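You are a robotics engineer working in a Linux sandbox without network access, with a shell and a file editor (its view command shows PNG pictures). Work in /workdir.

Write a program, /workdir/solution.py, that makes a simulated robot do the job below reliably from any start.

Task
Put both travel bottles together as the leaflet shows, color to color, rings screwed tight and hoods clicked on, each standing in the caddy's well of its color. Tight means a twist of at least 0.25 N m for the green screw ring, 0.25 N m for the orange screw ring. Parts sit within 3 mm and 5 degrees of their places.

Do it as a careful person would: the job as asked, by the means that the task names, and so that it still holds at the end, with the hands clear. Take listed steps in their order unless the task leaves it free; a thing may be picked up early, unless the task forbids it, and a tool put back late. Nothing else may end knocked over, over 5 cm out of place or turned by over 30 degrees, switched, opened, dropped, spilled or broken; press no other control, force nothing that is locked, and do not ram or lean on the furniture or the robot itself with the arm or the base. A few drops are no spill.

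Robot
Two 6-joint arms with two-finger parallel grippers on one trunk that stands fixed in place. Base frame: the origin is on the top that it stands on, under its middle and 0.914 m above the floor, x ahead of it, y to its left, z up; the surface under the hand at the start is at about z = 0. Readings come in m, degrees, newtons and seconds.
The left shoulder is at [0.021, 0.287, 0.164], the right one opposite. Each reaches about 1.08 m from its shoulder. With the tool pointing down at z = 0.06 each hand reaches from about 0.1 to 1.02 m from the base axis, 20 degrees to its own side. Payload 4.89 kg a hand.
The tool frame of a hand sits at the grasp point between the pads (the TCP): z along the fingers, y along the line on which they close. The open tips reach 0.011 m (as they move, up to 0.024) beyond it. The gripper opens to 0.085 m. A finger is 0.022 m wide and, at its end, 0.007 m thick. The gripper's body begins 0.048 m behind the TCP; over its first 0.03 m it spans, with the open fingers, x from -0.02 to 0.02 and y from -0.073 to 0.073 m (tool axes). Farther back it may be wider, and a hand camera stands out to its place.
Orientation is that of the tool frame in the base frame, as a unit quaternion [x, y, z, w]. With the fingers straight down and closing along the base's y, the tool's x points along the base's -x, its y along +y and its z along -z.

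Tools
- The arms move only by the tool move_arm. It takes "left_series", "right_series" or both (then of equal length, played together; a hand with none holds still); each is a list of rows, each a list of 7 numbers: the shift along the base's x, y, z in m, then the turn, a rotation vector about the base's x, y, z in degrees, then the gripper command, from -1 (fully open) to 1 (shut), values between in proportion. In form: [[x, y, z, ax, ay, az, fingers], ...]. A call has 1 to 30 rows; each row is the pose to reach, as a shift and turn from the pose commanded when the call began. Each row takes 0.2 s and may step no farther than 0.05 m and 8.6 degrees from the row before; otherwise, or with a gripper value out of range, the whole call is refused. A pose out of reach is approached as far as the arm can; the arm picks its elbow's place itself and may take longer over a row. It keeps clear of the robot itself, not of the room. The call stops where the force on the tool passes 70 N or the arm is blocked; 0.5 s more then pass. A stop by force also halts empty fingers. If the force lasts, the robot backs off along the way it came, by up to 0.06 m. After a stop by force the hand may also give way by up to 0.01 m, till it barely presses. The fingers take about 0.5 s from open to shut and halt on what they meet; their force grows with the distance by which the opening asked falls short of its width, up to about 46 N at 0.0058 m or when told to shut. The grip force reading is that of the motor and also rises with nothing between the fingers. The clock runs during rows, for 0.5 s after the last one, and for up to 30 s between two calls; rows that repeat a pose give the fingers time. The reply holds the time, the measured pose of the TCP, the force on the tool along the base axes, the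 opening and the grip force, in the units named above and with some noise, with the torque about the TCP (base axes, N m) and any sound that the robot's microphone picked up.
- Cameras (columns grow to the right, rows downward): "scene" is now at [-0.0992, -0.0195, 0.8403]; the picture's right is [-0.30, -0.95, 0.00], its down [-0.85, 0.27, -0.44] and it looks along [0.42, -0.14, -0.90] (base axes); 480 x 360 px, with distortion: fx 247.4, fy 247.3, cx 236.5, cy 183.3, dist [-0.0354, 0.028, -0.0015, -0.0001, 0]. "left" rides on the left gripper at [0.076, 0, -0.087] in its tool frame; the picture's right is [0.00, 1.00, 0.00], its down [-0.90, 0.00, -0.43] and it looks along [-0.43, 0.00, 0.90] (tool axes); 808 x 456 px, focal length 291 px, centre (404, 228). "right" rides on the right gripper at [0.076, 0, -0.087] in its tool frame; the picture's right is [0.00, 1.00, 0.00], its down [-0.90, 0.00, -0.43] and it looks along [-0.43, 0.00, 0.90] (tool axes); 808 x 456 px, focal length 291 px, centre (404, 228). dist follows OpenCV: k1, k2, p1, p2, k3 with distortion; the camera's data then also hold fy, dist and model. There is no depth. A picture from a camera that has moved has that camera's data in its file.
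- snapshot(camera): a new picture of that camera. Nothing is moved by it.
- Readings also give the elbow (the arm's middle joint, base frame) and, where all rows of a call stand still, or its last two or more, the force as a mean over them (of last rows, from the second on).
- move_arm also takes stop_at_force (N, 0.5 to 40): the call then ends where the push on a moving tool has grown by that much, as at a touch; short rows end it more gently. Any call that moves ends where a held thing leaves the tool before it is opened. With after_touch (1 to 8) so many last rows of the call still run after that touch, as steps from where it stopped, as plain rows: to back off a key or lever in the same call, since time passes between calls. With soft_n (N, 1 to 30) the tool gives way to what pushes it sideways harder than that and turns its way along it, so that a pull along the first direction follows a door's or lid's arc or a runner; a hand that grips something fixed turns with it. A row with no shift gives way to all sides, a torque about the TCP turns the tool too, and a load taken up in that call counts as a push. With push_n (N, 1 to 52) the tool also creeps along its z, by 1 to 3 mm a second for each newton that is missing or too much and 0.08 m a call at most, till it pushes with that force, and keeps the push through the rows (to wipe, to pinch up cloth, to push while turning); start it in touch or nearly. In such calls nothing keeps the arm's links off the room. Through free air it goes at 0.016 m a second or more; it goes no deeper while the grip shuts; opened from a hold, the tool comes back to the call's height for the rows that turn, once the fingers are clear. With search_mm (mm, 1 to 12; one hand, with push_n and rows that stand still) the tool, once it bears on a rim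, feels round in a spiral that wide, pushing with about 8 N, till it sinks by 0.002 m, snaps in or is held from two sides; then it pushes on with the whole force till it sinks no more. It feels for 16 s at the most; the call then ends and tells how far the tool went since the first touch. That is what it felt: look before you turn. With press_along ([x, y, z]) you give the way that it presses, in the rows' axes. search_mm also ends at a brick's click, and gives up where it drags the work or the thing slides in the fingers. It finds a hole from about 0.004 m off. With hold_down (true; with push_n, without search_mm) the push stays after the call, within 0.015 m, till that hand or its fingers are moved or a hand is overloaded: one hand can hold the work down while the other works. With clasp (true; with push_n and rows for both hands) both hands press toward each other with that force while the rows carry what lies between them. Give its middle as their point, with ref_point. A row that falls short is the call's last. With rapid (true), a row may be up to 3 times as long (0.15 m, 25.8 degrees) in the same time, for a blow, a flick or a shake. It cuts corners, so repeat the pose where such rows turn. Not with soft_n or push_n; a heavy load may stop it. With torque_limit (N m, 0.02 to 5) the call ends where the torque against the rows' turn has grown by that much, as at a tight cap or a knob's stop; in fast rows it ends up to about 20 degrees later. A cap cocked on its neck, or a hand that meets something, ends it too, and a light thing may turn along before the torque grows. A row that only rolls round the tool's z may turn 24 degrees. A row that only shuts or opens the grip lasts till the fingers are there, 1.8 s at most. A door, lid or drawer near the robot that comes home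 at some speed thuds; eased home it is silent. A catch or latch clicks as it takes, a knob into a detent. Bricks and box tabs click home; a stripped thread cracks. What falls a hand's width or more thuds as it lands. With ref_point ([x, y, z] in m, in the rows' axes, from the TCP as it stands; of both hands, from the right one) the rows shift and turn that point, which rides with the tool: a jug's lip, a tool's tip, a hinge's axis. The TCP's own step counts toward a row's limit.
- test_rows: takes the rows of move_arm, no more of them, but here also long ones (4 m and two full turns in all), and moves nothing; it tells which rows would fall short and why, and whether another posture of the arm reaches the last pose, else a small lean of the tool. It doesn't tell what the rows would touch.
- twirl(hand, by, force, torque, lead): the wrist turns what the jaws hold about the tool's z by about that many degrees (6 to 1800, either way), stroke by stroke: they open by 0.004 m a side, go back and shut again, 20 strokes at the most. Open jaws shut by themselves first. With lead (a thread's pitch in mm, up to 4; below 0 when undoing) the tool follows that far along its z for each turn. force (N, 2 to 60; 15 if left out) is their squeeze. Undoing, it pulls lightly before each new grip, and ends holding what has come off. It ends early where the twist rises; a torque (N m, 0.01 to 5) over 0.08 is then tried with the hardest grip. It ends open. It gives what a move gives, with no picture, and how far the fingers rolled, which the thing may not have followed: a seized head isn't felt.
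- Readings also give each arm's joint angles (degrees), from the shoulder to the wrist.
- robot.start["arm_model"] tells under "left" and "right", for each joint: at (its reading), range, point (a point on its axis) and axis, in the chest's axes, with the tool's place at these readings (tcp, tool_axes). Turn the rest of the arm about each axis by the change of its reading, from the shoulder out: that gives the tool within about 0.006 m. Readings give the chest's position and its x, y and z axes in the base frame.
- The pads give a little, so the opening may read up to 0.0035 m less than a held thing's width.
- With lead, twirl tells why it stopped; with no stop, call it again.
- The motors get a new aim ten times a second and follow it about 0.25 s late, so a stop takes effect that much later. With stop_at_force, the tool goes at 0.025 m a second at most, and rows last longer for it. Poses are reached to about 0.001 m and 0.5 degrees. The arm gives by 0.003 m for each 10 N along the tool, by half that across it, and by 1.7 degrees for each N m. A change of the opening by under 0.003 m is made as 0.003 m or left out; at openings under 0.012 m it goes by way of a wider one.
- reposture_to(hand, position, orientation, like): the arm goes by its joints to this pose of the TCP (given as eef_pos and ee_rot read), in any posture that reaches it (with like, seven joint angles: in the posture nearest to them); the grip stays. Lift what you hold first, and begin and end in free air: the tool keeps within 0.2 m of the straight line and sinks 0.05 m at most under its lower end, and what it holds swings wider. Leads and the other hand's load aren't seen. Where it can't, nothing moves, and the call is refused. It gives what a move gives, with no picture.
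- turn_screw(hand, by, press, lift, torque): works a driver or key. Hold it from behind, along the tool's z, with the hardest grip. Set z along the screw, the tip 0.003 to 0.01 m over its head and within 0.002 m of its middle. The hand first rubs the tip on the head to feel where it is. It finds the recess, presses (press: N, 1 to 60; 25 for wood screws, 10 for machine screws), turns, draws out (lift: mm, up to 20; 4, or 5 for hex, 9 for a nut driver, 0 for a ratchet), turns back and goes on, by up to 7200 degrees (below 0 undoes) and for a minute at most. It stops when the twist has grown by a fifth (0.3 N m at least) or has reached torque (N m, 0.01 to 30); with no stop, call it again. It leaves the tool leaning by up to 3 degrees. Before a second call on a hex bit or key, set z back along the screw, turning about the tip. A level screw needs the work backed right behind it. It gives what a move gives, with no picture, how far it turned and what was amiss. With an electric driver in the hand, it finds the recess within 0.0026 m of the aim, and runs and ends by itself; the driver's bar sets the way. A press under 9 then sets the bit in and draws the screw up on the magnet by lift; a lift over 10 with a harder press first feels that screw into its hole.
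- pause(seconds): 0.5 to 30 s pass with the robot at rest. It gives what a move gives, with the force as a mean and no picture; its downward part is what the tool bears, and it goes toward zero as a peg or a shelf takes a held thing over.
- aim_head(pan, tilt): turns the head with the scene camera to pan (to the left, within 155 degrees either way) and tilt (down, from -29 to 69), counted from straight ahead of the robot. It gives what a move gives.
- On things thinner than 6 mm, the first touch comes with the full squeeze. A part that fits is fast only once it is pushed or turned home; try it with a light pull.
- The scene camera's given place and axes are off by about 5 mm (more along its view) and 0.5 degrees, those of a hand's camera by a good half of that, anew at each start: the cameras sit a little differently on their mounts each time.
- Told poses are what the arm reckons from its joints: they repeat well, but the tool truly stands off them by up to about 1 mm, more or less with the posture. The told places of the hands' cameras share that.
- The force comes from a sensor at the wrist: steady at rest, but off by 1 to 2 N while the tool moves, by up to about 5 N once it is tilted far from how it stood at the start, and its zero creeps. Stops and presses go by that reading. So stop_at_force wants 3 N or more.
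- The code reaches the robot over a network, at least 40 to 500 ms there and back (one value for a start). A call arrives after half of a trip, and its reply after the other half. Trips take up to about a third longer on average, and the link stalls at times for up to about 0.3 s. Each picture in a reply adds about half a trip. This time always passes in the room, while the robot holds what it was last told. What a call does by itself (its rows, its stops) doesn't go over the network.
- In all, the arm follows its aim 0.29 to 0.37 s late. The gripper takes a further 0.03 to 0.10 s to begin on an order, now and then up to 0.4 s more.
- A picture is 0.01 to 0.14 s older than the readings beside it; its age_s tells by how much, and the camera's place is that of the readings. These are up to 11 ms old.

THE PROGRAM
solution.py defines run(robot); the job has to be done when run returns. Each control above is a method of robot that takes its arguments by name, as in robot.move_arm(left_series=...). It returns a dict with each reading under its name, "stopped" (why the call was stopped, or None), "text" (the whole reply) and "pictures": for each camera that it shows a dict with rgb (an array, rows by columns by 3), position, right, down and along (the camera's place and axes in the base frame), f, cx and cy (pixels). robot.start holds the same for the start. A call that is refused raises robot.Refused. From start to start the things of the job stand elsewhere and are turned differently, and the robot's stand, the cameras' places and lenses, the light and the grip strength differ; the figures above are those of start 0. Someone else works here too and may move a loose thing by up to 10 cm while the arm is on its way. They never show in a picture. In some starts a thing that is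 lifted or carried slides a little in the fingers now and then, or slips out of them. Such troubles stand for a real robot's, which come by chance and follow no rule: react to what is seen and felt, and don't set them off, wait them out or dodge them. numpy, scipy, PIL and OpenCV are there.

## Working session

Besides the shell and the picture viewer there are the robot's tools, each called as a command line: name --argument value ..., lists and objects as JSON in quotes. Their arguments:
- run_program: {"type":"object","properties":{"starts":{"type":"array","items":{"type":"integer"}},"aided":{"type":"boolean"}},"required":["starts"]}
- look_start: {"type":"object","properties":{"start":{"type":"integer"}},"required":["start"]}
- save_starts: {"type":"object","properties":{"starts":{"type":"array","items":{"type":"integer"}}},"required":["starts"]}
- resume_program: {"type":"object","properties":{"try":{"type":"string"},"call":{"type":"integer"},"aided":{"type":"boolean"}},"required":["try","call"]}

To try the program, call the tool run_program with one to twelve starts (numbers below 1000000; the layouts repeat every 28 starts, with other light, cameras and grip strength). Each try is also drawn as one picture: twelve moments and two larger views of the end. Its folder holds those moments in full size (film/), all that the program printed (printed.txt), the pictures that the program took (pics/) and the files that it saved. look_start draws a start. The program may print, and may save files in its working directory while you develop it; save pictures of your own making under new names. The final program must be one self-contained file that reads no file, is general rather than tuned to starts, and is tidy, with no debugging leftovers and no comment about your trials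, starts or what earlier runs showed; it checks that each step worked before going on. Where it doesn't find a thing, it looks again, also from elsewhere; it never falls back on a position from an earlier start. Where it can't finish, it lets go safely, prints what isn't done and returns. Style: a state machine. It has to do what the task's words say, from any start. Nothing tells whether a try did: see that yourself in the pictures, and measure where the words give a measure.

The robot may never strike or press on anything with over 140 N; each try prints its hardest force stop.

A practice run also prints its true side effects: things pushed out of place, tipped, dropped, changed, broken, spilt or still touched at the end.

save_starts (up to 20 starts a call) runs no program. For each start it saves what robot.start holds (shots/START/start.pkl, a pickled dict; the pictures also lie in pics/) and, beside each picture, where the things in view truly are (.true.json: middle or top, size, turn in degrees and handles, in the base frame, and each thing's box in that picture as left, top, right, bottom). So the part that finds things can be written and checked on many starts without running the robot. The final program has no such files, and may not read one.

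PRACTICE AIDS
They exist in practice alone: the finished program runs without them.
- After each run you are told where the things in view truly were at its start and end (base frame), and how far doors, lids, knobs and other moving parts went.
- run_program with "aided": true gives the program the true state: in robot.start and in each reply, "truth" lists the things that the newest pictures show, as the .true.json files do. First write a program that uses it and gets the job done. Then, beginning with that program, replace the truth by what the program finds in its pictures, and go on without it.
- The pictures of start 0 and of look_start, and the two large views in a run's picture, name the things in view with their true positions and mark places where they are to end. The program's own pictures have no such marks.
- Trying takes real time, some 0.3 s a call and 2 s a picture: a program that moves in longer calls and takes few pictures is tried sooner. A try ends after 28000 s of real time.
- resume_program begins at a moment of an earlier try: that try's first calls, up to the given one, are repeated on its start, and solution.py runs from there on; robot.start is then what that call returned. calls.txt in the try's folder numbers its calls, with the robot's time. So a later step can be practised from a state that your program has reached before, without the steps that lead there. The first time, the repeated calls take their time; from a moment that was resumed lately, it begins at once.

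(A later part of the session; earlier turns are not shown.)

```bash
cd /workdir; cat dev/src/32_carve.py dev/src/35_scene.py
```

```text
def lines_of_sight(picture, bare, things):
    """For each pixel, the depth up to which the way is seen to be free."""
    sight = 9.0 * cv2.warpPerspective(bare, picture.plane(0.0, GRAIN), picture.size).astype(np.float32)
    pixels = np.dstack(np.meshgrid(*map(np.arange, picture.size)))
    sight[picture.cast(pixels)[..., 0] < GRID_ORIGIN[0]] = 0
    for thing in things:
        view = Silhouette(picture, thing, thing.pose, things)
        if view.usable and view.overlap() > 0.65:
            wider = 1000 * thing.shape.radius + 7
            _, pixels = view.polygon(thing.pose, [(wider, -3), (wider, 1000 * thing.shape.height + 3)])
            patch = np.zeros_like(sight)
            draw(patch, pixels, view.depth + thing.shape.radius)
            sight = np.maximum(sight, patch)
    sight[picture.robot_depth == 0] = 0
    return sight


class Carving:
    """Which cells up to CEILING the pictures look through, to the counter or to a known thing."""

    def __init__(self):
        self.free, self.well_free, self.in_view = np.zeros((3, *GRID_SIZE), np.int16)
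        self.counter = np.zeros(GRID_SIZE[:2], np.uint8)

    def add(self, pictures, bare_cells, things):
        seen = np.argwhere(np.max(bare_cells, axis=0))[::7, ::-1] * GRAIN / CELL
        draw(self.counter, seen[hull(seen)], 1)
        for picture, bare in zip(pictures, bare_cells):
            sight = lines_of_sight(picture, bare, things)
            for layer in range(int(CEILING / CELL)):
                height = layer * CELL
                depths = np.abs(picture.depths(height, CELL))
                through = np.uint8(picture.flatten(sight, height, CELL) > depths)
                self.free[..., layer] += through
                self.well_free[..., layer] += cv2.erode(through, None) if height > 0.08 else through
                self.in_view[..., layer] += picture.flatten(picture.robot_depth, height, CELL) > 250

    def solid(self, things):
        """The cells that something other than the robot and the things may fill."""
        glimpsed = self.free > 0.04 * self.in_view
        # Open frames let some sight through, and low down free space is seen from most sides.
        hidden = ~glimpsed | ((self.free <= 0.25 * self.in_view) & (CELL * np.arange(GRID_SIZE[2]) < 0.08))
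        cells = np.nonzero((hidden | (self.well_free == 0)) & (self.in_view >= 2))
        points = GRID_ORIGIN + CELL * np.column_stack(cells)
        explained = (points[:, 0] < 0.12) | on_robot(points, 0.09)
        for thing in things:
            explained |= thing.distance(points) < 0.008
            if thing.shape is WELL:
                # The work needs the room round the wells, so there a glimpse has to do.
                explained |= glimpsed[cells] & (np.linalg.norm((points - thing.centre)[:, :2], axis=1) < 0.07)
        doubtful = np.zeros(GRID_SIZE, bool)
        doubtful[cells] = ~explained
        solid = ndimage.binary_opening(doubtful & hidden, np.ones((2, 2, 2)))

        # Whatever is there stands on the counter and overhangs its foot only so far.
        feet = solid[..., 1] & solid[..., 4] & ndimage.binary_erosion(self.counter, iterations=5)
        overhang = 0.015 + 0.35 * CELL * np.arange(GRID_SIZE[2])
        solid &= ndimage.distance_transform_edt(~feet, CELL)[..., None] < overhang
        lumps = ndimage.label(solid)[0]
        solid &= np.isin(lumps, lumps[..., :5])
        # The edge of a thin sheet slips between the cells, so the lumps grow where there is doubt.
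        return ndimage.binary_dilation(solid, np.ones((3, 3, 3)), 3, doubtful)


# ---------------------------------------------------------------- what is known of the counter

SURE = 0.85     # the agreement with the pictures that leaves no doubt,
FOUND = 0.62    # and the one that counts as a find
VENT_DISC = [(17, -0.3)]            # the circles that a teat hides, from its foot,
TEAT_TIP = [(9, 31), (4, 47)]       # and those that a hood hides


def due(thing, stack):
    """Whether a thing is the next to go on a stack."""
    return (LEAFLET[len(stack) - 1:][:1] == (thing.shape,)
            and (thing.colour == stack[0].colour or thing.colour not in COLOURS))


def put(parts, place):
    """Stands parts upright over a place, each at its height."""
    for part in parts:
        part.pose = upright(place, part.pose[2, 3])


class Scene:
    """The things and the map, as the pictures have shown them."""

    def __init__(self, body):
        self.body = body
        self.cameras = {hand: Camera() for hand in HANDS}
        self.things = [Thing(shape, colour) for shape in (WELL, BOTTLE, HOOD, RING) for colour in COLOURS]
        self.things += [Thing(shape, colour) for shape, colour in 2 * [(VENT, "blue")] + 2 * [(TEAT, "grey")]]
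        self.stacks = {well.colour: [well] for well in self.things[:2]}
        self.held = None        # the thing in a hand,
        self.holder = None      # that hand,
        self.in_hand = None     # and the thing's pose in its tool frame
        self.carving = Carving()
        unseen = np.zeros(GRID_SIZE, bool)
        unseen[int((0.25 - GRID_ORIGIN[0]) / CELL):, :, :int(CEILING / CELL)] = True
        self.fill(unseen)

    def fill(self, solid):
        """Sets the map: each cell's distance from the surface of the solid ones, below zero inside."""
        outside, inside = (ndimage.distance_transform_edt(cells, CELL) - CELL / 2 for cells in (~solid, solid))
        self.distance = np.where(solid, -inside, outside).astype(np.float32)

    def known(self, but=None):
        return [thing for thing in self.things if thing.pose is not None and thing is not but]

    def loose(self):
        placed = [thing for stack in self.stacks.values() for thing in stack]
        return [thing for thing in self.things if thing not in placed and thing is not self.held]

    def under(self, thing):
        """The stack on which a thing lies, if any."""
        return [part for stack in self.stacks.values() for part in stack
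                if np.linalg.norm((thing.centre - stack[0].centre)[:2]) < WELL.radius]

    def missing(self):
        return [thing for thing in self.things if thing.pose is None]

    def gaps(self, centres, radii, slack=0.0, beside=(), skip=False):
        """For each ball, the gap to the nearest obstacle; balls marked `skip` may be `beside` some things."""
        cells = ((centres - GRID_ORIGIN) / CELL).reshape(-1, 3).T
        gaps = ndimage.map_coordinates(self.distance, cells, order=1, mode="nearest")
        gaps = gaps.reshape(centres.shape[:-1]) + np.maximum(centres[..., 2] - GRID_SIZE[2] * CELL, 0) + slack
        for thing in self.known(but=self.held):
            gaps = np.minimum(gaps, np.where(skip & (thing in beside), 1.0, thing.distance(centres)))
        return gaps - radii

    def take(self, thing, hand):
        self.held, self.holder, self.in_hand = thing, hand, np.linalg.inv(self.body.pose(hand)) @ thing.pose

    def release(self):
        thing, thing.pose = self.held, self.body.pose(self.holder) @ self.in_hand
        self.held = self.holder = self.in_hand = None
        return thing

    def picture(self, hand):
        if self.held:
            self.held.pose = self.body.pose(self.holder) @ self.in_hand
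        return Picture(hand, self.body.snapshot(hand), self.body, self.cameras[hand]).develop()

    def calibrate(self, pictures):
        calibrate(pictures, self.cameras)
        balance(pictures, bare_counter(pictures), self.cameras)
        for picture in pictures:
            picture.develop()

    def chart(self, pictures):
        things = self.known(but=self.held)
        self.carving.add(pictures, bare_counter(pictures), things)
        self.fill(self.carving.solid(things))

    def match(self, parts, pictures, freedom):
        """The motion that fits parts to the pictures, and the agreement with them then."""
        motion = fit(parts, pictures, self.known(), freedom)
        return motion, agreement(parts, pictures, self.known(), motion)

    def refit(self, thing, pictures, least):
        """Corrects where a loose thing lies; tells whether the pictures show it, None if they cannot."""
        motion, score = self.match([thing], pictures, on_counter(thing.pose))
        if score is None:
            return None
        if score > least:
            thing.pose = motion @ thing.pose
        return bool(score > least)

    def refit_held(self, picture):
        """Corrects where the held thing sits in the fingers; of its height, only a clear slide down counts."""
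        thing, jaws = self.held, picture.tool[:3, 1]
        slides = [0.001 * jaws, 0.003 * np.cross(jaws, UP), 0.003 * UP]
        swings = [0.06 * jaws] if thing.shape in (BOTTLE, VENT) else []
        before, height = thing.pose, thing.centre[2]
        found = [(thing.shape.seen, before)]
        for drop in np.arange(0, thing.shape.height / 4, 0.008):
            thing.pose = shifted(before, -drop * UP)
            motion, score = self.match([thing], [picture], motions(slides, swings))
            sunk = height - transform(motion, thing.centre)[2]
            found.append(((score or 0) - 12 * drop, shifted(motion @ thing.pose, min(sunk, 0.001) * UP)))
        thing.pose = max(found, key=lambda pair: pair[0])[1]
        self.in_hand = np.linalg.inv(picture.tool) @ thing.pose

    def align(self, stack, pictures, with_top=False):
        """Corrects where a stack stands; returns the pictures' agreement with it, None if it is out of view."""
        marks = stack[:2] + [part for part in stack[2:][-1:] if with_top and part.shape is not TEAT]
        motion, score = self.match(marks, pictures, SLIDING)
        if score and score > WELL.seen:
            put(stack, transform(motion, stack[0].centre))
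        return score

    def sits(self, thing, base, pictures, least):
        """Whether the pictures show a thing squarely on the part under it."""
        def shows(colour, profile):
            points = transform(upright(base.centre, thing.shape.seat), circles(profile))
            return max(np.mean(picture.sample(picture.tones[colour], picture.project(points)[0]) > 50)
                       for picture in pictures)

        put([thing], base.centre)
        # A teat on a pale bottle and a hood on its ring are told by what they hide.
        if thing.shape is TEAT:
            return shows("blue", VENT_DISC) < 0.3 and (agreement([thing], pictures, self.known()) or 0) > 0.3
        if thing.shape is HOOD and shows(thing.colour, TEAT_TIP) < 0.4:
            return False
        motion, score = self.match([thing], pictures, SLIDING)
        leeway = 0.005 if thing.shape is BOTTLE else 0.003
        return (score or 0) > least and np.linalg.norm(motion[:3, 3]) < leeway

    def find_stack(self, stack, pictures):
        well, found = stack[0], []
        for place in well_places(well, pictures, [thing for thing in self.loose() if thing.pose is not None]):
            well.pose = upright(place, 0)
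            put(stack, place)
            found.append((self.align(stack, pictures) or 0, well.centre))
        score, place = max(found, key=lambda pair: pair[0])
        put(stack, place)
        if score < FOUND:
            well.pose = None

    def find(self, thing, pictures, sure):
        """Seeks a thing in its place and on the counter; unless it has to be `sure`, also askew on something."""
        stacks = [stack for stack in self.stacks.values() if due(thing, stack)]
        places = [upright(stack[0].centre, thing.shape.seat) for stack in stacks]
        for stack, thing.pose in zip(stacks, places):
            if self.sits(thing, stack[-1], pictures, SURE):
                stack.append(thing)
                return
        score, pose = search(thing, pictures, self.known(but=thing), None if sure else places)
        thing.pose = pose if score > (SURE if sure else FOUND) else None

    def locate(self, pictures, thorough):
        """Finds what is missing or no longer where it was; doubtful finds count only when `thorough`."""
        line_up(pictures)
        stacks = self.stacks.values()
        for stack in stacks:
            if stack[0].pose is None or (self.align(stack, pictures) or 0) < FOUND:
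                self.find_stack(stack, pictures)
        if any(stack[0].pose is None for stack in stacks):
            return
        for thing in self.loose():
            if thing.pose is not None and self.refit(thing, pictures, FOUND) is False:
                thing.pose = None
        for thing in self.missing():
            self.find(thing, pictures, sure=True)
        for thing in self.missing() if thorough else []:
            self.find(thing, pictures, sure=False)
        # A falling part may have knocked another one off its stack.
        for stack in stacks if not self.missing() and not any(map(self.under, self.loose())) else []:
            if len(stack) > 2 and not self.sits(stack[-1], stack[-2], pictures, FOUND):
                stack.pop().pose = None
```

```bash
cd /workdir; cat dev/src/50_job.py
```

```text
# ---------------------------------------------------------------- the job

# Survey views of the right hand: the camera's place, its heading and how far it looks ahead.
NEAR_VIEWS = (((0.46, -0.46, 0.50), 0, -15), ((0.60, -0.15, 0.48), 0, -5), ((0.29, 0.02, 0.47), 20, -10),
              ((0.33, -0.22, 0.45), 90, 0), ((0.18, -0.15, 0.45), 0, 30), ((0.36, -0.30, 0.45), -70, 5))
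FAR_VIEWS = (((0.48, -0.66, 0.49), 0, -15), ((0.30, -0.64, 0.46), 70, 20),
             ((0.74, -0.36, 0.46), 145, 25), ((0.75, -0.07, 0.46), 175, 15))
TOUCH = 6.0             # N
TIGHT = 0.40            # N m, well over the 0.25 that is asked for
THREAD = 540            # degrees by which a ring turns until it is tight
SCREWED_DOWN = 0.098    # height of a tight ring's foot
PATIENCE = 12           # setbacks in a row
MOST_STATES = 400


def view_posture(hand, place, heading, ahead):
    pose = tool_pose((0, 0, 0), heading * MIRROR[hand][1], ahead + np.degrees(np.arcsin(CAMERA_MOUNT[0, 2])))
    return inverse(hand, shifted(pose, place * MIRROR[hand] - (pose @ CAMERA_MOUNT)[:3, 3]))[0]


class Job:
    """The state machine. Each state is a method that returns the next state."""

    def __init__(self, robot):
        self.body = Body(robot)
        self.scene = Scene(self.body)
        self.planner = GraspPlanner(self.body, self.scene)
        self.surveyed = False
        self.inspected = False
        self.fastened = set()
        self.turned = Counter()     # degrees by which each ring has been screwed on
        self.stack = None           # the stack that is being worked on
        self.transfer = None        # the part that is being moved, and how
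        self.cramped = []           # parts that the fingers found no room round,
        self.push = None            # and how one of them is to be freed
        self.hand = HANDS[0]        # the working hand,
        self.dock = None            # where it is headed,
        self.way_back = None        # and where it is in free air again
        self.setbacks = 0           # since the last step that worked

    def run(self, state):
        try:
            for _ in range(MOST_STATES):
                try:
                    state = state()
                except Trouble as trouble:
                    print(f"Setback: {trouble}.")
                    self.setbacks += 1
                    state = self.recover
                if state is None or self.setbacks > PATIENCE:
                    break
        finally:
            self.finish()

    def progress(self):
        self.setbacks, self.dock = 0, None
        self.planner.start_afresh()
        return self.choose

    # ------------------------------------------------------------ small moves

    def go(self, hand, posture):
        if not self.planner.travel(hand, posture):
            raise Trouble(f"there is no clear way for the {hand} arm")

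    def take_turn(self, hand, park=PARK):
        """Gives a hand the room by parking the other."""
        if not self.planner.travel(OTHER[hand], park):
            self.go(hand, PARK)
            self.go(OTHER[hand], park)
        self.hand = hand

    def view(self, hand, views, pictures):
        """Adds pictures from high above; after a setback they are taken from other places."""
        parks = [park for side, park, _ in self.planner.waiting_arms(PARK_PANS) if side == hand]
        self.take_turn(hand, *parks[:1])
        if hand != self.scene.holder:
            self.body.asked[hand] = OPEN
        for place, heading, ahead in views:
            x, y, turn = min(self.setbacks, 3) * self.planner.random.uniform(-1, 1, 3) * [0.02, 0.02, 10]
            if self.planner.travel(hand, view_posture(hand, np.add(place, (x, y, 0)), heading + turn, ahead)):
                pictures.append(self.scene.picture(hand))
        if not pictures:
            raise Trouble(f"the {hand} hand cannot get a view of the counter")

    def creep(self, goal, step=0.005):
        """Moves the working hand slowly; tells whether it met nothing."""
        return self.body.slide(self.hand, goal, step=step, stop_at_force=TOUCH)

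    def back_out(self):
        if self.way_back is not None and not self.body.slide(self.hand, self.way_back, step=0.015):
            raise Trouble(f"the {self.hand} hand was stopped on its way out: {self.body.reading['stopped']}")
        self.way_back = None

    def let_go(self):
        grip = self.transfer.grip
        self.scene.release()
        self.body.grip(self.hand, min(grip.width + 0.016, grip.wide))
        self.back_out()

    def check_place(self, thing):
        """Looks where a loose thing lies; tells how far that is from where it was thought to be."""
        before = thing.centre
        if not self.scene.refit(thing, [self.scene.picture(self.hand)], thing.shape.seen):
            thing.pose = None
            raise Trouble(f"the {thing} is not where it was")
        return np.linalg.norm(thing.centre - before)

    def check_hold(self, picture):
        """Makes sure that the part is still between the fingers, and measures whether it has slid."""
        if not self.body.gripping(self.hand):
            raise Trouble(f"the {self.scene.held} has slipped out")
        self.scene.refit_held(picture)

    def check_stack(self, picture):
        """Measures where the stack's axis is; a hand that leans far has to go by the last look at it."""
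        score = self.scene.align(self.stack, [picture], with_top=True)
        if score is not None and score <= WELL.seen and self.setbacks < 3:
            self.stack[0].pose = None
            raise Trouble(f"the {self.stack[0]} is not where it was")
        return self.stack[0].centre

    # ------------------------------------------------------------ states: looking

    def survey(self):
        """Calibrates the cameras, finds the things and maps the counter."""
        body, scene = self.body, self.scene
        pictures = [scene.picture(hand) for hand in HANDS]
        for hand in HANDS:
            body.slide(hand, shifted(body.pose(hand), UP * (0.38 - body.pose(hand)[2, 3])))
        for hand in HANDS:
            if self.planner.travel(hand, parked(body.joints(hand)[0])):
                pictures.append(scene.picture(hand))
        for hand in sorted(HANDS, key=lambda hand: -body.joints(hand)[0]):
            self.go(hand, PARK)
        for hand in HANDS:
            self.view(hand, NEAR_VIEWS, pictures)
        scene.calibrate(pictures)
        # The far views swing the shoulders round, so what stands beside them has to be known first.
        scene.locate(pictures, thorough=True)
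        for hand in reversed(HANDS):
            self.view(hand, FAR_VIEWS, pictures)
        scene.locate(pictures, thorough=True)
        scene.chart(pictures)
        self.surveyed = True
        return self.progress()

    def glance(self):
        """Looks for a missing bottle from where the hand is, for the shoulders could not swing over it."""
        body, scene, hand = self.body, self.scene, self.hand
        bottles = [thing for thing in scene.missing() if thing.shape is BOTTLE]
        if bottles:
            pictures = [scene.picture(hand)]
            above = inverse(hand, shifted(body.pose(hand), 0.15 * UP))[0]
            if not np.isnan(above).any() and self.planner.travel(hand, above):
                pictures.append(scene.picture(hand))
            for bottle in bottles:
                score, pose = search(bottle, pictures, scene.known())
                bottle.pose = pose if score > FOUND and pose[2, 2] > 0.99 else None
        return self.search

    def search(self):
        """Looks over the counter again, from more and more places while doubts are left."""
        scene, stuck = self.scene, self.setbacks % 3 == 2 and not self.scene.held
        first, pictures = OTHER.get(scene.holder, self.hand), []
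        rounds = zip((first, OTHER[first], OTHER[first], first), 2 * [NEAR_VIEWS] + 2 * [FAR_VIEWS])
        for count, (hand, views) in enumerate(rounds):
            self.view(hand, views, pictures)
            scene.locate(pictures, thorough=count > 0)
            if not scene.missing() and not stuck:
                return self.choose
        if scene.missing():
            raise Trouble("I cannot find the " + " or the ".join(map(str, scene.missing())))
        scene.chart(pictures)
        return self.choose

    def choose(self):
        """Settles the leaflet's next step."""
        scene, planner = self.scene, self.planner
        if scene.missing():
            return self.search
        if scene.held:
            return self.carry
        for self.stack in scene.stacks.values():
            top = self.stack[-1]
            if top.shape in (RING, HOOD) and top not in self.fastened:
                return self.screw if top.shape is RING else self.press
        done = min(len(stack) for stack in scene.stacks.values()) - 1
        if done == len(LEAFLET):
            return self.inspect
        while self.cramped:
            part = self.cramped.pop()
            self.push = planner.best_push(part) if part in scene.loose() else None
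            if self.push:
                return self.nudge
        shape, awkward = LEAFLET[done], []
        for self.stack in scene.stacks.values():
            parts = [part for part in scene.loose() if part.shape is shape and due(part, self.stack)]
            target = upright(self.stack[0].centre, shape.seat)
            self.transfer = planner.best_transfer(parts, GRIPS[shape], target, self.stack)
            if self.transfer:
                return self.approach
            awkward += [part for part in parts if planner.reachable(part, target, self.stack)]
        neighbours = [other for part in awkward for other in scene.loose()
                      if other is not part and part.distance(other.centre) < 0.07]
        for part in awkward + neighbours:
            self.transfer = planner.best_detour(part)
            if self.transfer:
                return self.approach
        self.cramped = awkward if planner.daring else []
        raise planner.dead_end(f"I find no clear grasp for a {shape.name}")

    # ------------------------------------------------------------ states: moving a part

    def approach(self):
        """Brings the open hand over the part, and looks whether that is still there."""
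        transfer, thing = self.transfer, self.transfer.thing
        self.take_turn(transfer.hand, transfer.park)
        self.body.asked[self.hand], self.dock = transfer.grip.wide, transfer.pick
        self.go(self.hand, self.dock.hover)
        relative = np.linalg.inv(thing.pose) @ self.dock.pose
        if self.check_place(thing) > 0.005 and self.setbacks < 6:
            self.setbacks += 1
            return self.choose
        self.dock.pose = thing.pose @ relative
        return self.grasp

    def grasp(self):
        """Goes down round the part, centres on it, grips it and lifts it."""
        body, scene, hand, dock = self.body, self.scene, self.hand, self.dock
        thing, grip = self.transfer.thing, self.transfer.grip
        self.way_back = shifted(dock.pose, dock.way_out)
        body.slide(hand, self.way_back)
        if not self.creep(dock.pose):
            self.cramped = [thing]
            raise Trouble(f"the hand met something on its way to the {thing}")
        relative = np.linalg.inv(thing.pose) @ dock.pose
        self.check_place(thing)
        self.creep(thing.pose @ relative)
        width = body.grip(hand, grip.squeeze)
        if abs(width - grip.width) > 0.004 or not body.gripping(hand):
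            body.grip(hand, grip.wide)
            raise Trouble(f"the fingers did not get a good grip on the {thing}")
        scene.take(thing, hand)
        self.dock, body.clicks = None, 0
        self.back_out()
        self.check_hold(scene.picture(hand))
        return self.carry

    def carry(self):
        """Takes the part over its stack or, failing that, over a free spot of the counter."""
        body, scene, planner, transfer = self.body, self.scene, self.planner, self.transfer
        hand, thing = scene.holder, scene.held
        self.take_turn(hand, transfer.park)
        options = [(self.set_down, target, ()) for target in transfer.spots + planner.free_places(thing)]
        if transfer.tries and due(thing, self.stack):
            options.insert(0, (self.seat, upright(self.stack[0].centre, thing.shape.seat), self.stack))
        for state, target, stack in options:
            docks = planner.put_docks(hand, thing, transfer.grip, scene.in_hand, target, body.balls(OTHER[hand]), stack)
            docks.sort(key=lambda dock: dock.cost + np.abs(dock.hover - body.joints(hand)).sum() / 300)
            for dock in docks[:4]:
                if planner.travel(hand, dock.hover):
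                    self.dock = dock
                    return state
        raise planner.dead_end(f"there is no clear way to carry the {thing}")

    def seat(self):
        """Lines the part up over the stack, lowers it into its place and lets go."""
        body, scene, hand, thing = self.body, self.scene, self.hand, self.scene.held
        picture = scene.picture(hand)
        self.check_hold(picture)
        target = upright(self.check_stack(picture), thing.shape.seat)
        target[:3, :3] = Rotation.align_vectors([UP], [thing.pose[:3, 2]])[0].as_matrix() @ thing.pose[:3, :3]
        goal = target @ np.linalg.inv(scene.in_hand)
        self.way_back = shifted(goal, HOVER * UP)
        body.slide(hand, self.way_back)
        self.creep(shifted(goal, 0.006 * UP))
        if body.pose(hand)[2, 3] < goal[2, 3] + 0.011:
            self.creep(goal, step=0.002)
        short = body.pose(hand)[2, 3] - goal[2, 3]
        if short > 0.0035:
            self.transfer.tries -= 1
            raise Trouble(f"the {thing} stopped {1000 * short:.0f} mm short of its place")
        self.let_go()
        return self.verify

    def verify(self):
        """Looks whether the part sits in its place."""
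        thing, picture = self.transfer.thing, self.scene.picture(self.hand)
        thing.pose = upright(self.stack[0].centre, thing.shape.seat)
        self.scene.align(self.stack, [picture], with_top=True)
        if not self.scene.sits(thing, self.stack[-1], [picture], thing.shape.seen):
            thing.pose = None
            raise Trouble(f"the {thing} does not sit in its place")
        self.stack.append(thing)
        return self.progress()

    def set_down(self):
        """Lowers the part until it touches, and lets go."""
        body, scene, hand = self.body, self.scene, self.hand
        outline = transform(body.pose(hand) @ scene.in_hand, circles(sum(scene.held.shape.body, [])))
        self.way_back = body.aim[hand]
        self.creep(shifted(self.way_back, -outline[..., 2].min() * UP), step=0.003)
        self.let_go()
        self.dock = self.transfer.thing.pose = None
        self.setbacks += 1
        return self.search

    def nudge(self):
        """Pushes a part out of a tight corner with the finger tips."""
        body, push, dock = self.body, self.push, self.push.start
        self.take_turn(push.hand, push.park)
        body.grip(self.hand, PUSHER)
        self.dock = dock
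        self.go(self.hand, dock.hover)
        self.way_back = shifted(dock.pose, dock.way_out)
        if not self.creep(dock.pose):
            self.cramped = [push.thing] * (self.setbacks % 2)
            raise Trouble(f"the hand met something on its way behind the {push.thing}")
        self.dock = push.thing.pose = None
        self.creep(shifted(dock.pose, push.shift), step=0.003)
        body.slide(self.hand, dock.pose, step=0.015)
        self.back_out()
        self.go(self.hand, PARK)
        self.setbacks += 1
        return self.search

    # ------------------------------------------------------------ states: fastening

    def screw(self):
        """Turns the ring down stroke by stroke until it is tight."""
        body, scene, ring = self.body, self.scene, self.stack[-1]
        hand, park, self.dock, sweep = self.planner.best_strokes(ring, self.stack)
        self.take_turn(hand, park)
        body.asked[hand] = LOOSE_ON_RING
        self.go(hand, self.dock.hover)
        grasp = self.dock.pose.copy()
        grasp[:2, 3] = self.check_stack(scene.picture(hand))[:2]
        self.way_back = shifted(grasp, HOVER * UP)
        body.slide(hand, self.way_back)
        for _ in range(int(2 * THREAD / sweep) + 1):
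            start = shifted(grasp, -0.005 * np.clip(self.turned[ring] / THREAD, 0, 1) * UP)
            if not self.creep(start):
                raise Trouble(f"the hand met something on its way to the {ring}")
            if abs(body.grip(hand, 0.04) - GRIPS[RING].width) > 0.005:
                raise Trouble(f"the fingers did not get a good grip on the {ring}")
            angle, tight = self.stroke(ring, sweep)
            if tight and self.turned[ring] < 0.7 * THREAD and self.setbacks < 3:
                self.stroke(ring, -angle)
                raise Trouble(f"the {ring} jammed before it was down")
            body.grip(hand, LOOSE_ON_RING)
            if tight:
                break
            level = shifted(start, UP * (body.aim[hand][2, 3] - start[2, 3]))
            body.follow(hand, [level @ spun(part) for part in np.linspace(angle, 0, 40)])
        else:
            raise Trouble(f"the {ring} does not tighten")
        self.back_out()
        ring.pose = upright(ring.centre, SCREWED_DOWN)
        self.fastened.add(ring)
        self.check_stack(scene.picture(hand))
        return self.progress()

    def stroke(self, ring, sweep):
        """One clockwise turn of the wrist: how far it went, and whether the twist stopped it.

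        The hand presses down meanwhile, so that the bottle does not turn along.
        """
        body, hand = self.body, self.hand
        first = body.joints(hand)[5]
        rows = [(0, 0, 0, 0, 0, -angle) for angle in np.r_[0, 0, np.linspace(0, sweep, int(abs(sweep) / 6.7) + 2)]]
        push = 32 if self.turned[ring] < 1.3 * THREAD else 50
        body.send(hand, rows, push_n=push, torque_limit=TIGHT if sweep > 0 else 2 * TIGHT)
        angle, reason = np.sign(sweep) * abs(body.joints(hand)[5] - first), body.reading["stopped"]
        self.turned[ring] += angle
        self.way_back = shifted(body.pose(hand), HOVER * UP)
        self.ease()
        if reason and "torque" not in reason:
            raise Trouble(f"the turn was stopped: {reason}")
        return angle, bool(reason)

    def ease(self):
        """Takes the push off the working hand."""
        for _ in range(3):
            push = self.body.force(self.hand)[2]
            if push < 4:
                break
            self.body.send(self.hand, [(0, 0, 0.00042 * push, 0, 0, 0)] * 2)

    def press(self):
        """Presses the hood home with the shut fingers, harder and harder until it clicks."""
        body, scene, hood = self.body, self.scene, self.stack[-1]
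        hand, park, self.dock = self.planner.best_press(hood, self.stack)
        self.take_turn(hand, park)
        self.go(hand, self.dock.hover)
        goal = self.dock.pose.copy()
        goal[:2, 3] = self.check_stack(scene.picture(hand))[:2]
        body.grip(hand, 0.0)
        self.way_back = shifted(goal, self.dock.way_out)
        body.slide(hand, shifted(goal, 0.02 * UP))
        touched = not self.creep(shifted(goal, -0.005 * UP), step=0.003)
        for force in (15, 28, 40, 52):
            if touched and not body.clicks:
                body.send(hand, np.zeros((10, 6)), push_n=force)
                self.ease()
        self.back_out()
        body.grip(hand, OPEN)
        if not body.clicks:
            if self.setbacks or not touched:
                self.stack.pop()
            raise Trouble(f"the {hood} does not click")
        body.clicks = 0
        self.fastened.add(hood)
        self.check_stack(scene.picture(hand))
        return self.progress()

    # ------------------------------------------------------------ states: endings

    def recover(self):
        """Gets the working hand clear, and looks round again unless it still holds its part."""
        body, scene, hand = self.body, self.scene, self.hand
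        if self.dock:
            self.planner.shunned.append((hand, self.dock.hover))
        if scene.held and not body.gripping(scene.holder):
            scene.release().pose = None
        with suppress(Trouble):
            if hand != scene.holder and body.gripping(hand):
                body.grip(hand, min(body.width(hand) + 0.016, OPEN))
            self.back_out()
        self.dock = self.way_back = None
        if not self.surveyed:
            return self.survey
        return self.choose if scene.held else self.glance

    def inspect(self):
        """Takes a last look at both bottles."""
        pictures = []
        self.view(self.hand, NEAR_VIEWS, pictures)
        for colour, stack in self.scene.stacks.items():
            if ((self.scene.align(stack, pictures, with_top=True) or 0) < FOUND
                    or not self.scene.sits(stack[-1], stack[-2], pictures, SURE)):
                raise Trouble(f"I cannot see the {colour} bottle whole in its well")
        self.inspected = True

    def finish(self):
        """Sets down whatever is still held, parks the hands and tells how far the job got."""
        self.recover()
        if self.scene.held:
            self.hand, self.transfer.tries = self.scene.holder, 0
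            with suppress(Trouble):
                self.carry()
            with suppress(Trouble):
                self.set_down()
        for hand in (self.hand, OTHER[self.hand]):
            with suppress(Trouble):
                self.go(hand, PARK)
        if self.inspected:
            print("Both bottles are put together and stand in their wells.")
            return
        for colour, (_, *parts) in self.scene.stacks.items():
            steps = [f"fasten the {part.shape.name}" for part in parts[LEAFLET.index(RING):] if part not in self.fastened]
            steps += [f"put in the {shape.name}" for shape in LEAFLET[len(parts):]]
            print(f"Not done for the {colour} bottle: {', '.join(steps) or 'the last check'}.")


def run(robot):
    job = Job(robot)
    job.run(job.survey)
```

```bash
cd /workdir; cat dev/src/40_plan.py dev/src/45_grasp.py
```

```text
# ---------------------------------------------------------------- clear ways

ROOMY = 0.025           # the gap to obstacles that is kept wherever there is room for it
SHUNNED = 15            # degrees round a posture at which an arm came to grief
# Added to the map's distances: the lower links keep out of the mapped area by themselves,
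# and the outer ones keep further off because the map may miss thin corners.
MAP_SLACK = np.select([links("foot", "shoulder", "upper"), links("hand")], [1.0, 0.0], -0.015)


def joint_line(a, b):
    return np.linspace(a, b, int(np.abs(b - a).max() / 1.5) + 2)


def shortened(stops, link):
    """A way with its corners cut wherever there is a link."""
    points = np.vstack([joint_line(a, b)[:-1:8] for a, b in zip(stops, stops[1:])] + [stops[-1]])
    kept = [0]
    while kept[-1] < len(points) - 1:
        kept.append(next(k for k in range(len(points) - 1, kept[-1], -1)
                         if k == kept[-1] + 1 or link(points[kept[-1]], points[k])))
    return list(points[kept])


def load_balls(shape, in_hand):
    """Balls (x, y, z, radius) in the tool frame that fill a held part."""
    radii, heights = np.array(shape.balls).T / 1000
    return np.column_stack([transform(in_hand, heights[:, None] * UP), radii])


class Planner:
    """Finds clear ways for one arm while the other stands still."""

    def __init__(self, body, scene):
        self.body, self.scene = body, scene
        self.random = np.random.default_rng(0)
        self.shunned = []       # pairs of a hand and a posture, or its first joint alone
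        self.daring = 0         # from 0 to 3: how tight a fit the hand may feel its way into

    def start_afresh(self):
        self.shunned, self.daring = [], 0

    def dead_end(self, complaint):
        """Eases the rules for the next plan, and returns the trouble to raise."""
        self.shunned, self.daring = [], min(self.daring + 1, 3)
        return Trouble(complaint)

    def allowed(self, hand, joints):
        near = [np.abs(joints[:, :len(posture)] - posture).max(1) < SHUNNED
                for side, posture in self.shunned if side == hand]
        return ~np.any(near, axis=0)

    def gaps(self, hand, joints, openings, other_arm, load=None, beside=(), leeway=0.0):
        """Per posture, the room to spare from the robot and the counter, and the gap to all else."""
        spare, gaps = [robot_gap(hand, joints, other_arm)], []
        for opening in openings:
            centres, radii = arm_balls(hand, joints, opening)
            heights = centres[..., 2] - radii - np.where(radii > 0.006, 0.008, 0.0035)
            spare.append(10 * heights[:, ~links("foot")].min(1))
            room = self.scene.gaps(centres, radii, MAP_SLACK + leeway, beside, links("hand"))
            # The shoulder only swings on the spot, so half the gap will do for it.
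            gaps.append(np.where(links("shoulder"), 2 * room - 0.005, room)[:, ~links("foot")].min(1))
        if load is not None:
            points, own = carried(forward(hand, joints), load[:, :3]), ~links("hand", "wrist3")
            robot = np.vstack([TRUNK, other_arm])
            gaps += [self.scene.gaps(points, load[:, 3], leeway, beside, True).min(1),
                     ball_gaps(points, load[:, 3], robot[:, :3], robot[:, 3]).min(1),
                     ball_gaps(points, load[:, 3], centres[:, own], radii[own]).min(1)]
        return np.min(spare, axis=0), np.min(gaps, axis=0)

    def route(self, hand, start, goal, opening, other_arm, load=None):
        """The postures at the corners of a clear way from start to goal, or None."""
        ends = np.array([start, goal])
        end_spare, end_gap = self.gaps(hand, ends, [opening], other_arm, load)
        if not (end_spare[1] > -0.003 and end_gap[1] > 0):
            return None
        end_poses = forward(hand, ends)

        def clear(joints):
            spare, gap = self.gaps(hand, joints, [opening], other_arm, load)
            poses = forward(hand, joints)
            away = np.linalg.norm(poses[:, None, :3, 3] - end_poses[:, :3, 3], axis=2)
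            roomy = gap >= np.minimum((end_gap + 0.25 * away).min(1), ROOMY) - 0.003
            safe = spare >= np.minimum((end_spare + 0.05 * away).min(1), 0.008) - 0.002
            level = (poses[:, 2, 3] > min(end_poses[:, 2, 3].min(), 0.16) - 0.02) & (poses[:, 2, 3] < 0.56)
            return roomy & safe & level & (self.allowed(hand, joints) | (away.min(1) < 0.05))

        def link(a, b):
            return clear(joint_line(a, b)).all()

        return self.over_the_top(hand, ends, link) or self.roundabout(ends, clear, link)

    @staticmethod
    def over_the_top(hand, ends, link):
        """The direct way, or the lowest one that rises, crosses and comes down."""
        poses = forward(hand, ends)
        for height in (0, *np.arange(poses[:, 2, 3].min() + 0.03, 0.5, 0.04)):
            rise = np.maximum(height - poses[:, 2, 3], 0)
            raised = inverse(hand, shifted(poses, rise[:, None] * UP))
            stops = [ends[0], *raised[rise > 0], ends[1]]
            if not np.isnan(stops).any() and all(link(a, b) for a, b in zip(stops, stops[1:])):
                return stops
        return None

    def roundabout(self, ends, clear, link):
        """Grows a random tree from each end until they meet."""
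        trees = [[[end]] for end in ends]
        low = np.maximum(ends.min(0) - 45, JOINT_MIN)
        high = np.minimum(ends.max(0) + 45, JOINT_MAX)
        for turn in range(500):
            target = self.random.uniform(low, high)
            tips = []
            for side in (turn % 2, 1 - turn % 2):
                branch = min(trees[side], key=lambda way: np.abs(way[-1] - target).sum())
                line = joint_line(branch[-1], target)
                free = clear(line)
                reached = len(line) if free.all() else int(np.argmin(free))
                if reached < 4 and not free.all():
                    break
                target = line[reached - 1]
                trees[side].append(branch + [target])
                tips.append(target)
            if len(tips) == 2 and np.allclose(*tips):
                stops = trees[1][-1] + trees[0][-1][-2::-1]
                return shortened(shortened(stops, link)[::-1], link)
        return None

    def travel(self, hand, goal):
        """Takes an arm, with what it holds, to a posture; tells whether there was a way."""
        body, scene = self.body, self.scene
        if np.abs(body.joints(hand) - goal).max() < 1:
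            return True
        load = load_balls(scene.held.shape, scene.in_hand) if scene.holder == hand else None
        opening = max(body.width(hand), body.asked[hand])
        stops = self.route(hand, body.joints(hand), goal, opening, body.balls(OTHER[hand]), load)
        for a, b in zip(stops or [], (stops or [])[1:]):
            try:
                if not body.follow(hand, forward(hand, joint_line(a, b))[1:], 0.045 if load is None else 0.035):
                    raise Trouble(f"the {hand} arm was stopped on its way: {body.reading['stopped']}")
            except Trouble:
                if load is None or body.gripping(hand):
                    way = (b - a)[:1] if "upper arm" in (body.reading["stopped"] or "") else b - a
                    ahead = body.joints(hand)[:len(way)] + way * SHUNNED / max(np.abs(way).max(), 1e-3)
                    self.shunned.append((hand, ahead))
                raise
        return stops is not None


# ---------------------------------------------------------------- grasps

@dataclass(frozen=True)
class Grip:
    low: float              # how near the finger tips come to the part's lower end
    width: float            # what the opening reads on the part
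    squeeze: float          # opening asked for in the grip
    wide: float             # opening on the way in
    deep: float             # how far the tips pass the axis when they come from the side
    flipped: bool = False   # for a part that lies foot up


GRIPS = {BOTTLE: Grip(0.0550, 0.0545, 0.0500, 0.080, 0.011),
         VENT: Grip(0.0635, 0.0125, 0.0080, 0.036, 0.008),
         TEAT: Grip(0.0055, 0.0275, 0.0270, 0.060, 0.003),
         RING: Grip(0.0064, 0.0495, 0.0460, 0.078, 0.011),
         HOOD: Grip(0.0080, 0.0550, 0.0520, 0.082, 0.011)}
FLIPPED_GRIPS = {BOTTLE: Grip(0.040, 0.0545, 0.050, 0.080, 0.011, True),
                 VENT: Grip(0.034, 0.0065, 0.002, 0.030, 0.003, True),
                 RING: Grip(0.005, 0.0550, 0.051, 0.080, 0.011, True),
                 HOOD: Grip(0.030, 0.0550, 0.052, 0.082, 0.011, True)}
HOVER = 0.08
LEEWAY = 0.006          # by which the map may be overstepped, for each degree of daring
PAD_HALF = 0.011
LOOSE_ON_RING = 0.066
LEANS = (-90, -75, -15, 0, 15, 30, 45, 60, 75, 90)
BLIND_LEANS = (-60, -45, -30)   # here the camera looks straight down a part's axis
STEEP_LEANS = (-120, -105, 105, 120)    # for a part that is to be laid down again
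PUSHER = 0.003          # the opening of fingers that push
HEADINGS = np.array([spun(degrees) for degrees in range(0, 360, 10)])
PARK = np.array([-18.0, 10, 72, 44, 102, -14])
PARK_PANS = (-18, -50, -85, 20, 55)
FREE_SPOTS = np.mgrid[0.26:0.5:0.03, -0.39:0.4:0.03, 0.04:0.05].reshape(3, -1).T


def grasp_pose(shape, grip, lean):
    """The tool's pose in the frame of a part that it holds at a lean from the part's axis."""
    side = np.sign(lean) or 1
    pose = tool_pose((0, 0, 0), 0, lean)
    corner = transform(pose, np.array([side * PAD_HALF, 0, finger_reach(grip.width)]))
    across = side * np.interp(abs(lean), [0, 45, 90], [-PAD_HALF, 0, grip.deep])
    pose = shifted(pose, np.array([across, 0, grip.low]) - corner)
    return make_pose(UP * shape.height, (np.pi, 0, 0)) @ pose if grip.flipped else pose


def all_round(pose, centre):
    """A pose, turned to every heading about the upright through a point."""
    return shifted(HEADINGS @ shifted(pose, -centre), centre)


def parked(pan):
    return np.r_[pan, PARK[1:]]


@dataclass
class Dock:
    """A pose of the tool at a thing, and the straight way out of there."""
    pose: np.ndarray
    way_out: np.ndarray
    hover: np.ndarray       # the joint angles at the end of that way
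    cost: float


@dataclass
class Transfer:
    thing: Thing
    grip: Grip
    hand: str
    park: np.ndarray        # where the other arm waits
    pick: Dock
    spots: list             # the pose in which the thing is to be set down, unless it goes on a stack
    cost: float
    tries: int              # at seating the thing, before it is set down for a new grasp


@dataclass
class Push:
    thing: Thing
    hand: str
    park: np.ndarray
    start: Dock
    shift: np.ndarray
    cost: float


class GraspPlanner(Planner):
    """Chooses arms, grasps and headings that keep clear of everything."""

    def docks(self, hand, poses, ways_out, openings, other_arm, beside, load=None):
        """Those of the tool's poses that can be reached and left, the roomiest first.

        A load may touch its neighbours at first, but has to gain room on the way out.
        """
        ways_out = np.broadcast_to(ways_out, (len(poses), 3))
        left, least, last = np.arange(len(poses)), np.ones(len(poses)), None
        for share in (0, 0.25, 0.5, 0.75, 1):
            joints = inverse(hand, shifted(poses[left], share * ways_out[left]))
            good = np.abs(joints - (joints if last is None else last)).max(1) < 25
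            left, joints = left[good], joints[good]
            if not len(left):
                return []
            shrunk = load - [0, 0, 0, 0.035 * (1 - share)] if share and load is not None else None
            leeway = LEEWAY * self.daring * (1 - share)
            spare, gap = self.gaps(hand, joints, openings, other_arm, shrunk, beside, leeway)
            least[left] = np.min([least[left], gap, np.where(spare > 0, spare + 0.012, 0)], axis=0)
            good = (least[left] > 0.003) & (self.allowed(hand, joints) | (share < 1))
            left, last = left[good], joints[good]
        costs = 6 * (1 - np.minimum((least[left] - LEEWAY * self.daring) / ROOMY, 1)) ** 2
        docks = [Dock(poses[k], ways_out[k], hover, cost) for k, hover, cost in zip(left, last, costs)]
        return sorted(docks, key=lambda dock: dock.cost)

    def pick_docks(self, hand, thing, grip, grasp, other_arm):
        poses = thing.pose @ HEADINGS @ grasp
        level = np.abs(poses[:, 2, 1]) < max(0.1 + 0.14 * self.daring, 1.2 - thing.tilt / 40)
        poses = poses[level & (poses[:, 2, 2] < 0)]
        stack = self.scene.under(thing)
        load = load_balls(thing.shape, np.linalg.inv(grasp))
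        ways_out = [HOVER * UP] if stack else [HOVER * UP, -HOVER * poses[:, :3, 2]]
        return [dock for way_out in ways_out for dock in
                self.docks(hand, poses, way_out, (grip.wide, grip.width), other_arm, [thing, *stack], load)]

    def put_docks(self, hand, thing, grip, in_hand, target, other_arm, stack):
        poses = target @ HEADINGS @ np.linalg.inv(in_hand)
        poses = all_round(poses[poses[:, 2, 2].argmin()], transform(target, UP * thing.shape.height / 2))
        return self.docks(hand, poses, HOVER * UP, (grip.wide, grip.width), other_arm, [thing, *stack],
                          load_balls(thing.shape, in_hand))

    def waiting_arms(self, pans):
        """For each working hand, the postures in which the other arm can wait, with its balls."""
        for hand, pan in itertools.product(HANDS, pans):
            swing = joint_line(parked(self.body.joints(OTHER[hand])[0]), parked(pan))
            gaps = self.gaps(OTHER[hand], swing, [OPEN], standing_arm(hand, PARK))[1]
            if gaps[-1] > 0.015 and gaps.min() > min(gaps[0], 0) - 0.003:
                yield hand, parked(pan), standing_arm(OTHER[hand], parked(pan))

    def transfers(self, thing, grip, target, stack, pans):
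        """Ways of taking a thing to a target pose, on a stack or on the counter."""
        leans = LEANS + BLIND_LEANS * (self.daring > 0 or not stack) + STEEP_LEANS * (not stack)
        if self.daring > 1:
            grip = replace(grip, wide=(grip.wide + grip.width) / 2)
        for (hand, park, other_arm), lean in itertools.product(self.waiting_arms(pans), leans):
            grasp = grasp_pose(thing.shape, grip, lean)
            picks = self.pick_docks(hand, thing, grip, grasp, other_arm)
            puts = picks and self.put_docks(hand, thing, grip, np.linalg.inv(grasp), target, other_arm, stack)
            for pick in picks if puts else []:
                tilt = degrees_between(-pick.pose[:3, 2], UP)
                cost = (pick.cost + min(put.cost + np.abs(put.hover - pick.hover).sum() / 400 for put in puts)
                        + (abs(lean) / 40) ** 1.5 + (lean < 0) + 2 * (lean in BLIND_LEANS)
                        + (tilt / 40) ** 1.5 + 5 * abs(pick.pose[2, 1])
                        + np.abs(pick.hover - PARK).sum() / 600 + 0.5 * (park[0] != PARK[0]))
                yield Transfer(thing, grip, hand, park, pick, [] if stack else [target], cost, 2 if stack else 0)

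    def best_transfer(self, things, grip, target, stack=()):
        """The best way of taking one of the things to the target, or None."""
        options = []
        for pans in (PARK_PANS[:1], PARK_PANS[1:]):
            options += [option for thing in things for option in self.transfers(thing, grip, target, stack, pans)]
            if any(option.cost < 3 for option in options):
                break
        for option in sorted(options, key=lambda option: option.cost)[:8]:
            other_arm = standing_arm(OTHER[option.hand], option.park)
            if self.route(option.hand, PARK, option.pick.hover, option.grip.wide, other_arm):
                return option
        return None

    def reachable(self, thing, target, stack):
        """Whether some grasp would have room at the target."""
        grip = GRIPS[thing.shape]
        return any(self.put_docks(hand, thing, grip, np.linalg.inv(grasp_pose(thing.shape, grip, lean)),
                                  target, other_arm, stack)
                   for (hand, _, other_arm), lean in itertools.product(self.waiting_arms(PARK_PANS), LEANS))

    def free_places(self, thing):
        """Poses in which a thing can be set down with room all round, the most useful first."""
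        room = self.scene.gaps(FREE_SPOTS, 0.0, beside=[thing], skip=True)
        merit = np.minimum(room, 0.15) - 0.05 * np.linalg.norm(FREE_SPOTS - thing.centre, axis=1)
        spots = []
        for spot in FREE_SPOTS[np.argsort(-merit)]:
            if len(spots) < 3 and all(np.linalg.norm(spot - other) > 0.15 for other in spots):
                spots.append(spot)
        return [resting(thing.shape, spot, tilt) for tilt in thing.shape.releases for spot in spots]

    def best_detour(self, thing):
        """The best way of taking a thing to where it is easier to grasp, or None."""
        targets = [target for target in self.free_places(thing)
                   if degrees_between(target[:3, 2], UP) < thing.tilt - 20
                   or np.linalg.norm(target[:3, 3] - thing.pose[:3, 3]) > 0.12]
        for target, grips in itertools.product(targets, (GRIPS, FLIPPED_GRIPS)):
            if thing.shape in grips and (transfer := self.best_transfer([thing], grips[thing.shape], target)):
                return transfer
        return None

    def escapes(self, thing):
        """Where to start, how far to push and what is gained, for straight pushes into more room."""
        middle, balls = transform(thing.pose, colour_middle(thing.shape)), load_balls(thing.shape, thing.pose)
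        floor = max(transform(thing.pose, circles(sum(thing.shape.body, [])))[..., 2].min(), 0)
        for heading, aside in itertools.product(HEADINGS[::2], (0, -0.009, 0.009)):
            shifts = np.arange(0, 0.1, 0.002)[:, None] * heading[:3, 0]
            room = self.scene.gaps(middle + shifts, 0.0, beside=[thing], skip=True)
            merit = np.minimum(room, 0.08) - 0.5 * ball_gaps(middle + shifts, 0, FREE_SPOTS, 0)
            merit[np.minimum.accumulate(room) < min(room[0], thing.shape.radius) - 0.004] = -1
            behind = (middle - shifts + aside * heading[:3, 1])[:, :2]
            start = behind[np.argmax(ball_gaps(behind, 0.01, balls[:, :2], balls[:, 3]) > 0)]
            if merit.max() > merit[0] + 0.015:
                yield np.r_[start, floor], shifts[merit.argmax()], merit.max() - merit[0] - 2 * abs(aside)

    def best_push(self, thing):
        """The best way of pushing a thing that cannot topple into the open, or None."""
        options = []
        for (foot, shift, gain), (hand, park, other_arm), lean in itertools.product(
                self.escapes(thing) if thing.tilt > 45 or thing.shape.height < 0.06 else [],
                self.waiting_arms(PARK_PANS[:3:2]), (0, 25, -25, 50)):
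            tip = foot + UP * (0.005 + PAD_HALF * abs(np.sin(np.radians(lean))))
            poses = all_round(tool_pose(tip, 0, lean) @ make_pose(-UP * finger_reach(PUSHER)), tip)
            for run in self.docks(hand, poses, shift, [PUSHER], other_arm, [thing])[:6]:
                ways_out = np.array([UP, -run.pose[:3, 2]]) * 1.5 * HOVER
                for dock in self.docks(hand, np.array([run.pose] * 2), ways_out, [PUSHER], other_arm, [thing])[:1]:
                    cost = max(run.cost, dock.cost) - 40 * gain + abs(lean) / 50 + 0.5 * (park[0] != PARK[0])
                    options.append(Push(thing, hand, park, dock, shift, cost))
        for option in sorted(options, key=lambda option: option.cost)[:8]:
            if self.route(option.hand, PARK, option.start.hover, PUSHER, standing_arm(OTHER[option.hand], option.park)):
                return option
        return None

    def best_strokes(self, ring, stack):
        """The hand, the other's park, the first dock and the sweep for the longest clockwise strokes."""
        poses = all_round(upright(ring.centre, RING.seat) @ grasp_pose(RING, GRIPS[RING], 0), ring.centre)
        options = []
        for hand, park, other_arm in self.waiting_arms(PARK_PANS):
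            docks = self.docks(hand, poses, HOVER * UP, [LOOSE_ON_RING], other_arm, stack)
            docks.sort(key=lambda dock: dock.hover[5] * MIRROR[hand][1])
            for first, last in itertools.combinations(range(len(docks)), 2):
                sweep = abs(docks[last].hover[5] - docks[first].hover[5])
                if sweep < 10 * (last - first) + 5 and sweep < 176:
                    cost = (max(dock.cost for dock in docks[first:last + 1]) + 200 / sweep + 0.5 * (park[0] != PARK[0])
                            + np.abs(self.body.joints(hand) - docks[first].hover).sum() / 900)
                    options.append((cost, hand, park, docks[first], sweep))
        return self.cheapest(options, f"no hand has room to turn the {ring}")

    def best_press(self, hood, stack):
        """The hand, the other's park and the dock for pressing on a hood's top."""
        poses = all_round(tool_pose((*hood.centre[:2], HOOD.seat + HOOD.height + finger_reach(0)), 0), hood.centre)
        options = [(dock.cost + 0.5 * (park[0] != PARK[0]) + np.abs(self.body.joints(hand) - dock.hover).sum() / 300,
                    hand, park, dock) for hand, park, other_arm in self.waiting_arms(PARK_PANS)
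                   for dock in self.docks(hand, poses, 0.04 * UP, [OPEN], other_arm, stack)]
        return self.cheapest(options, f"no hand has room to press the {hood}")

    def cheapest(self, options, complaint):
        if not options:
            raise self.dead_end(complaint)
        return min(options, key=lambda option: option[0])[1:]
```

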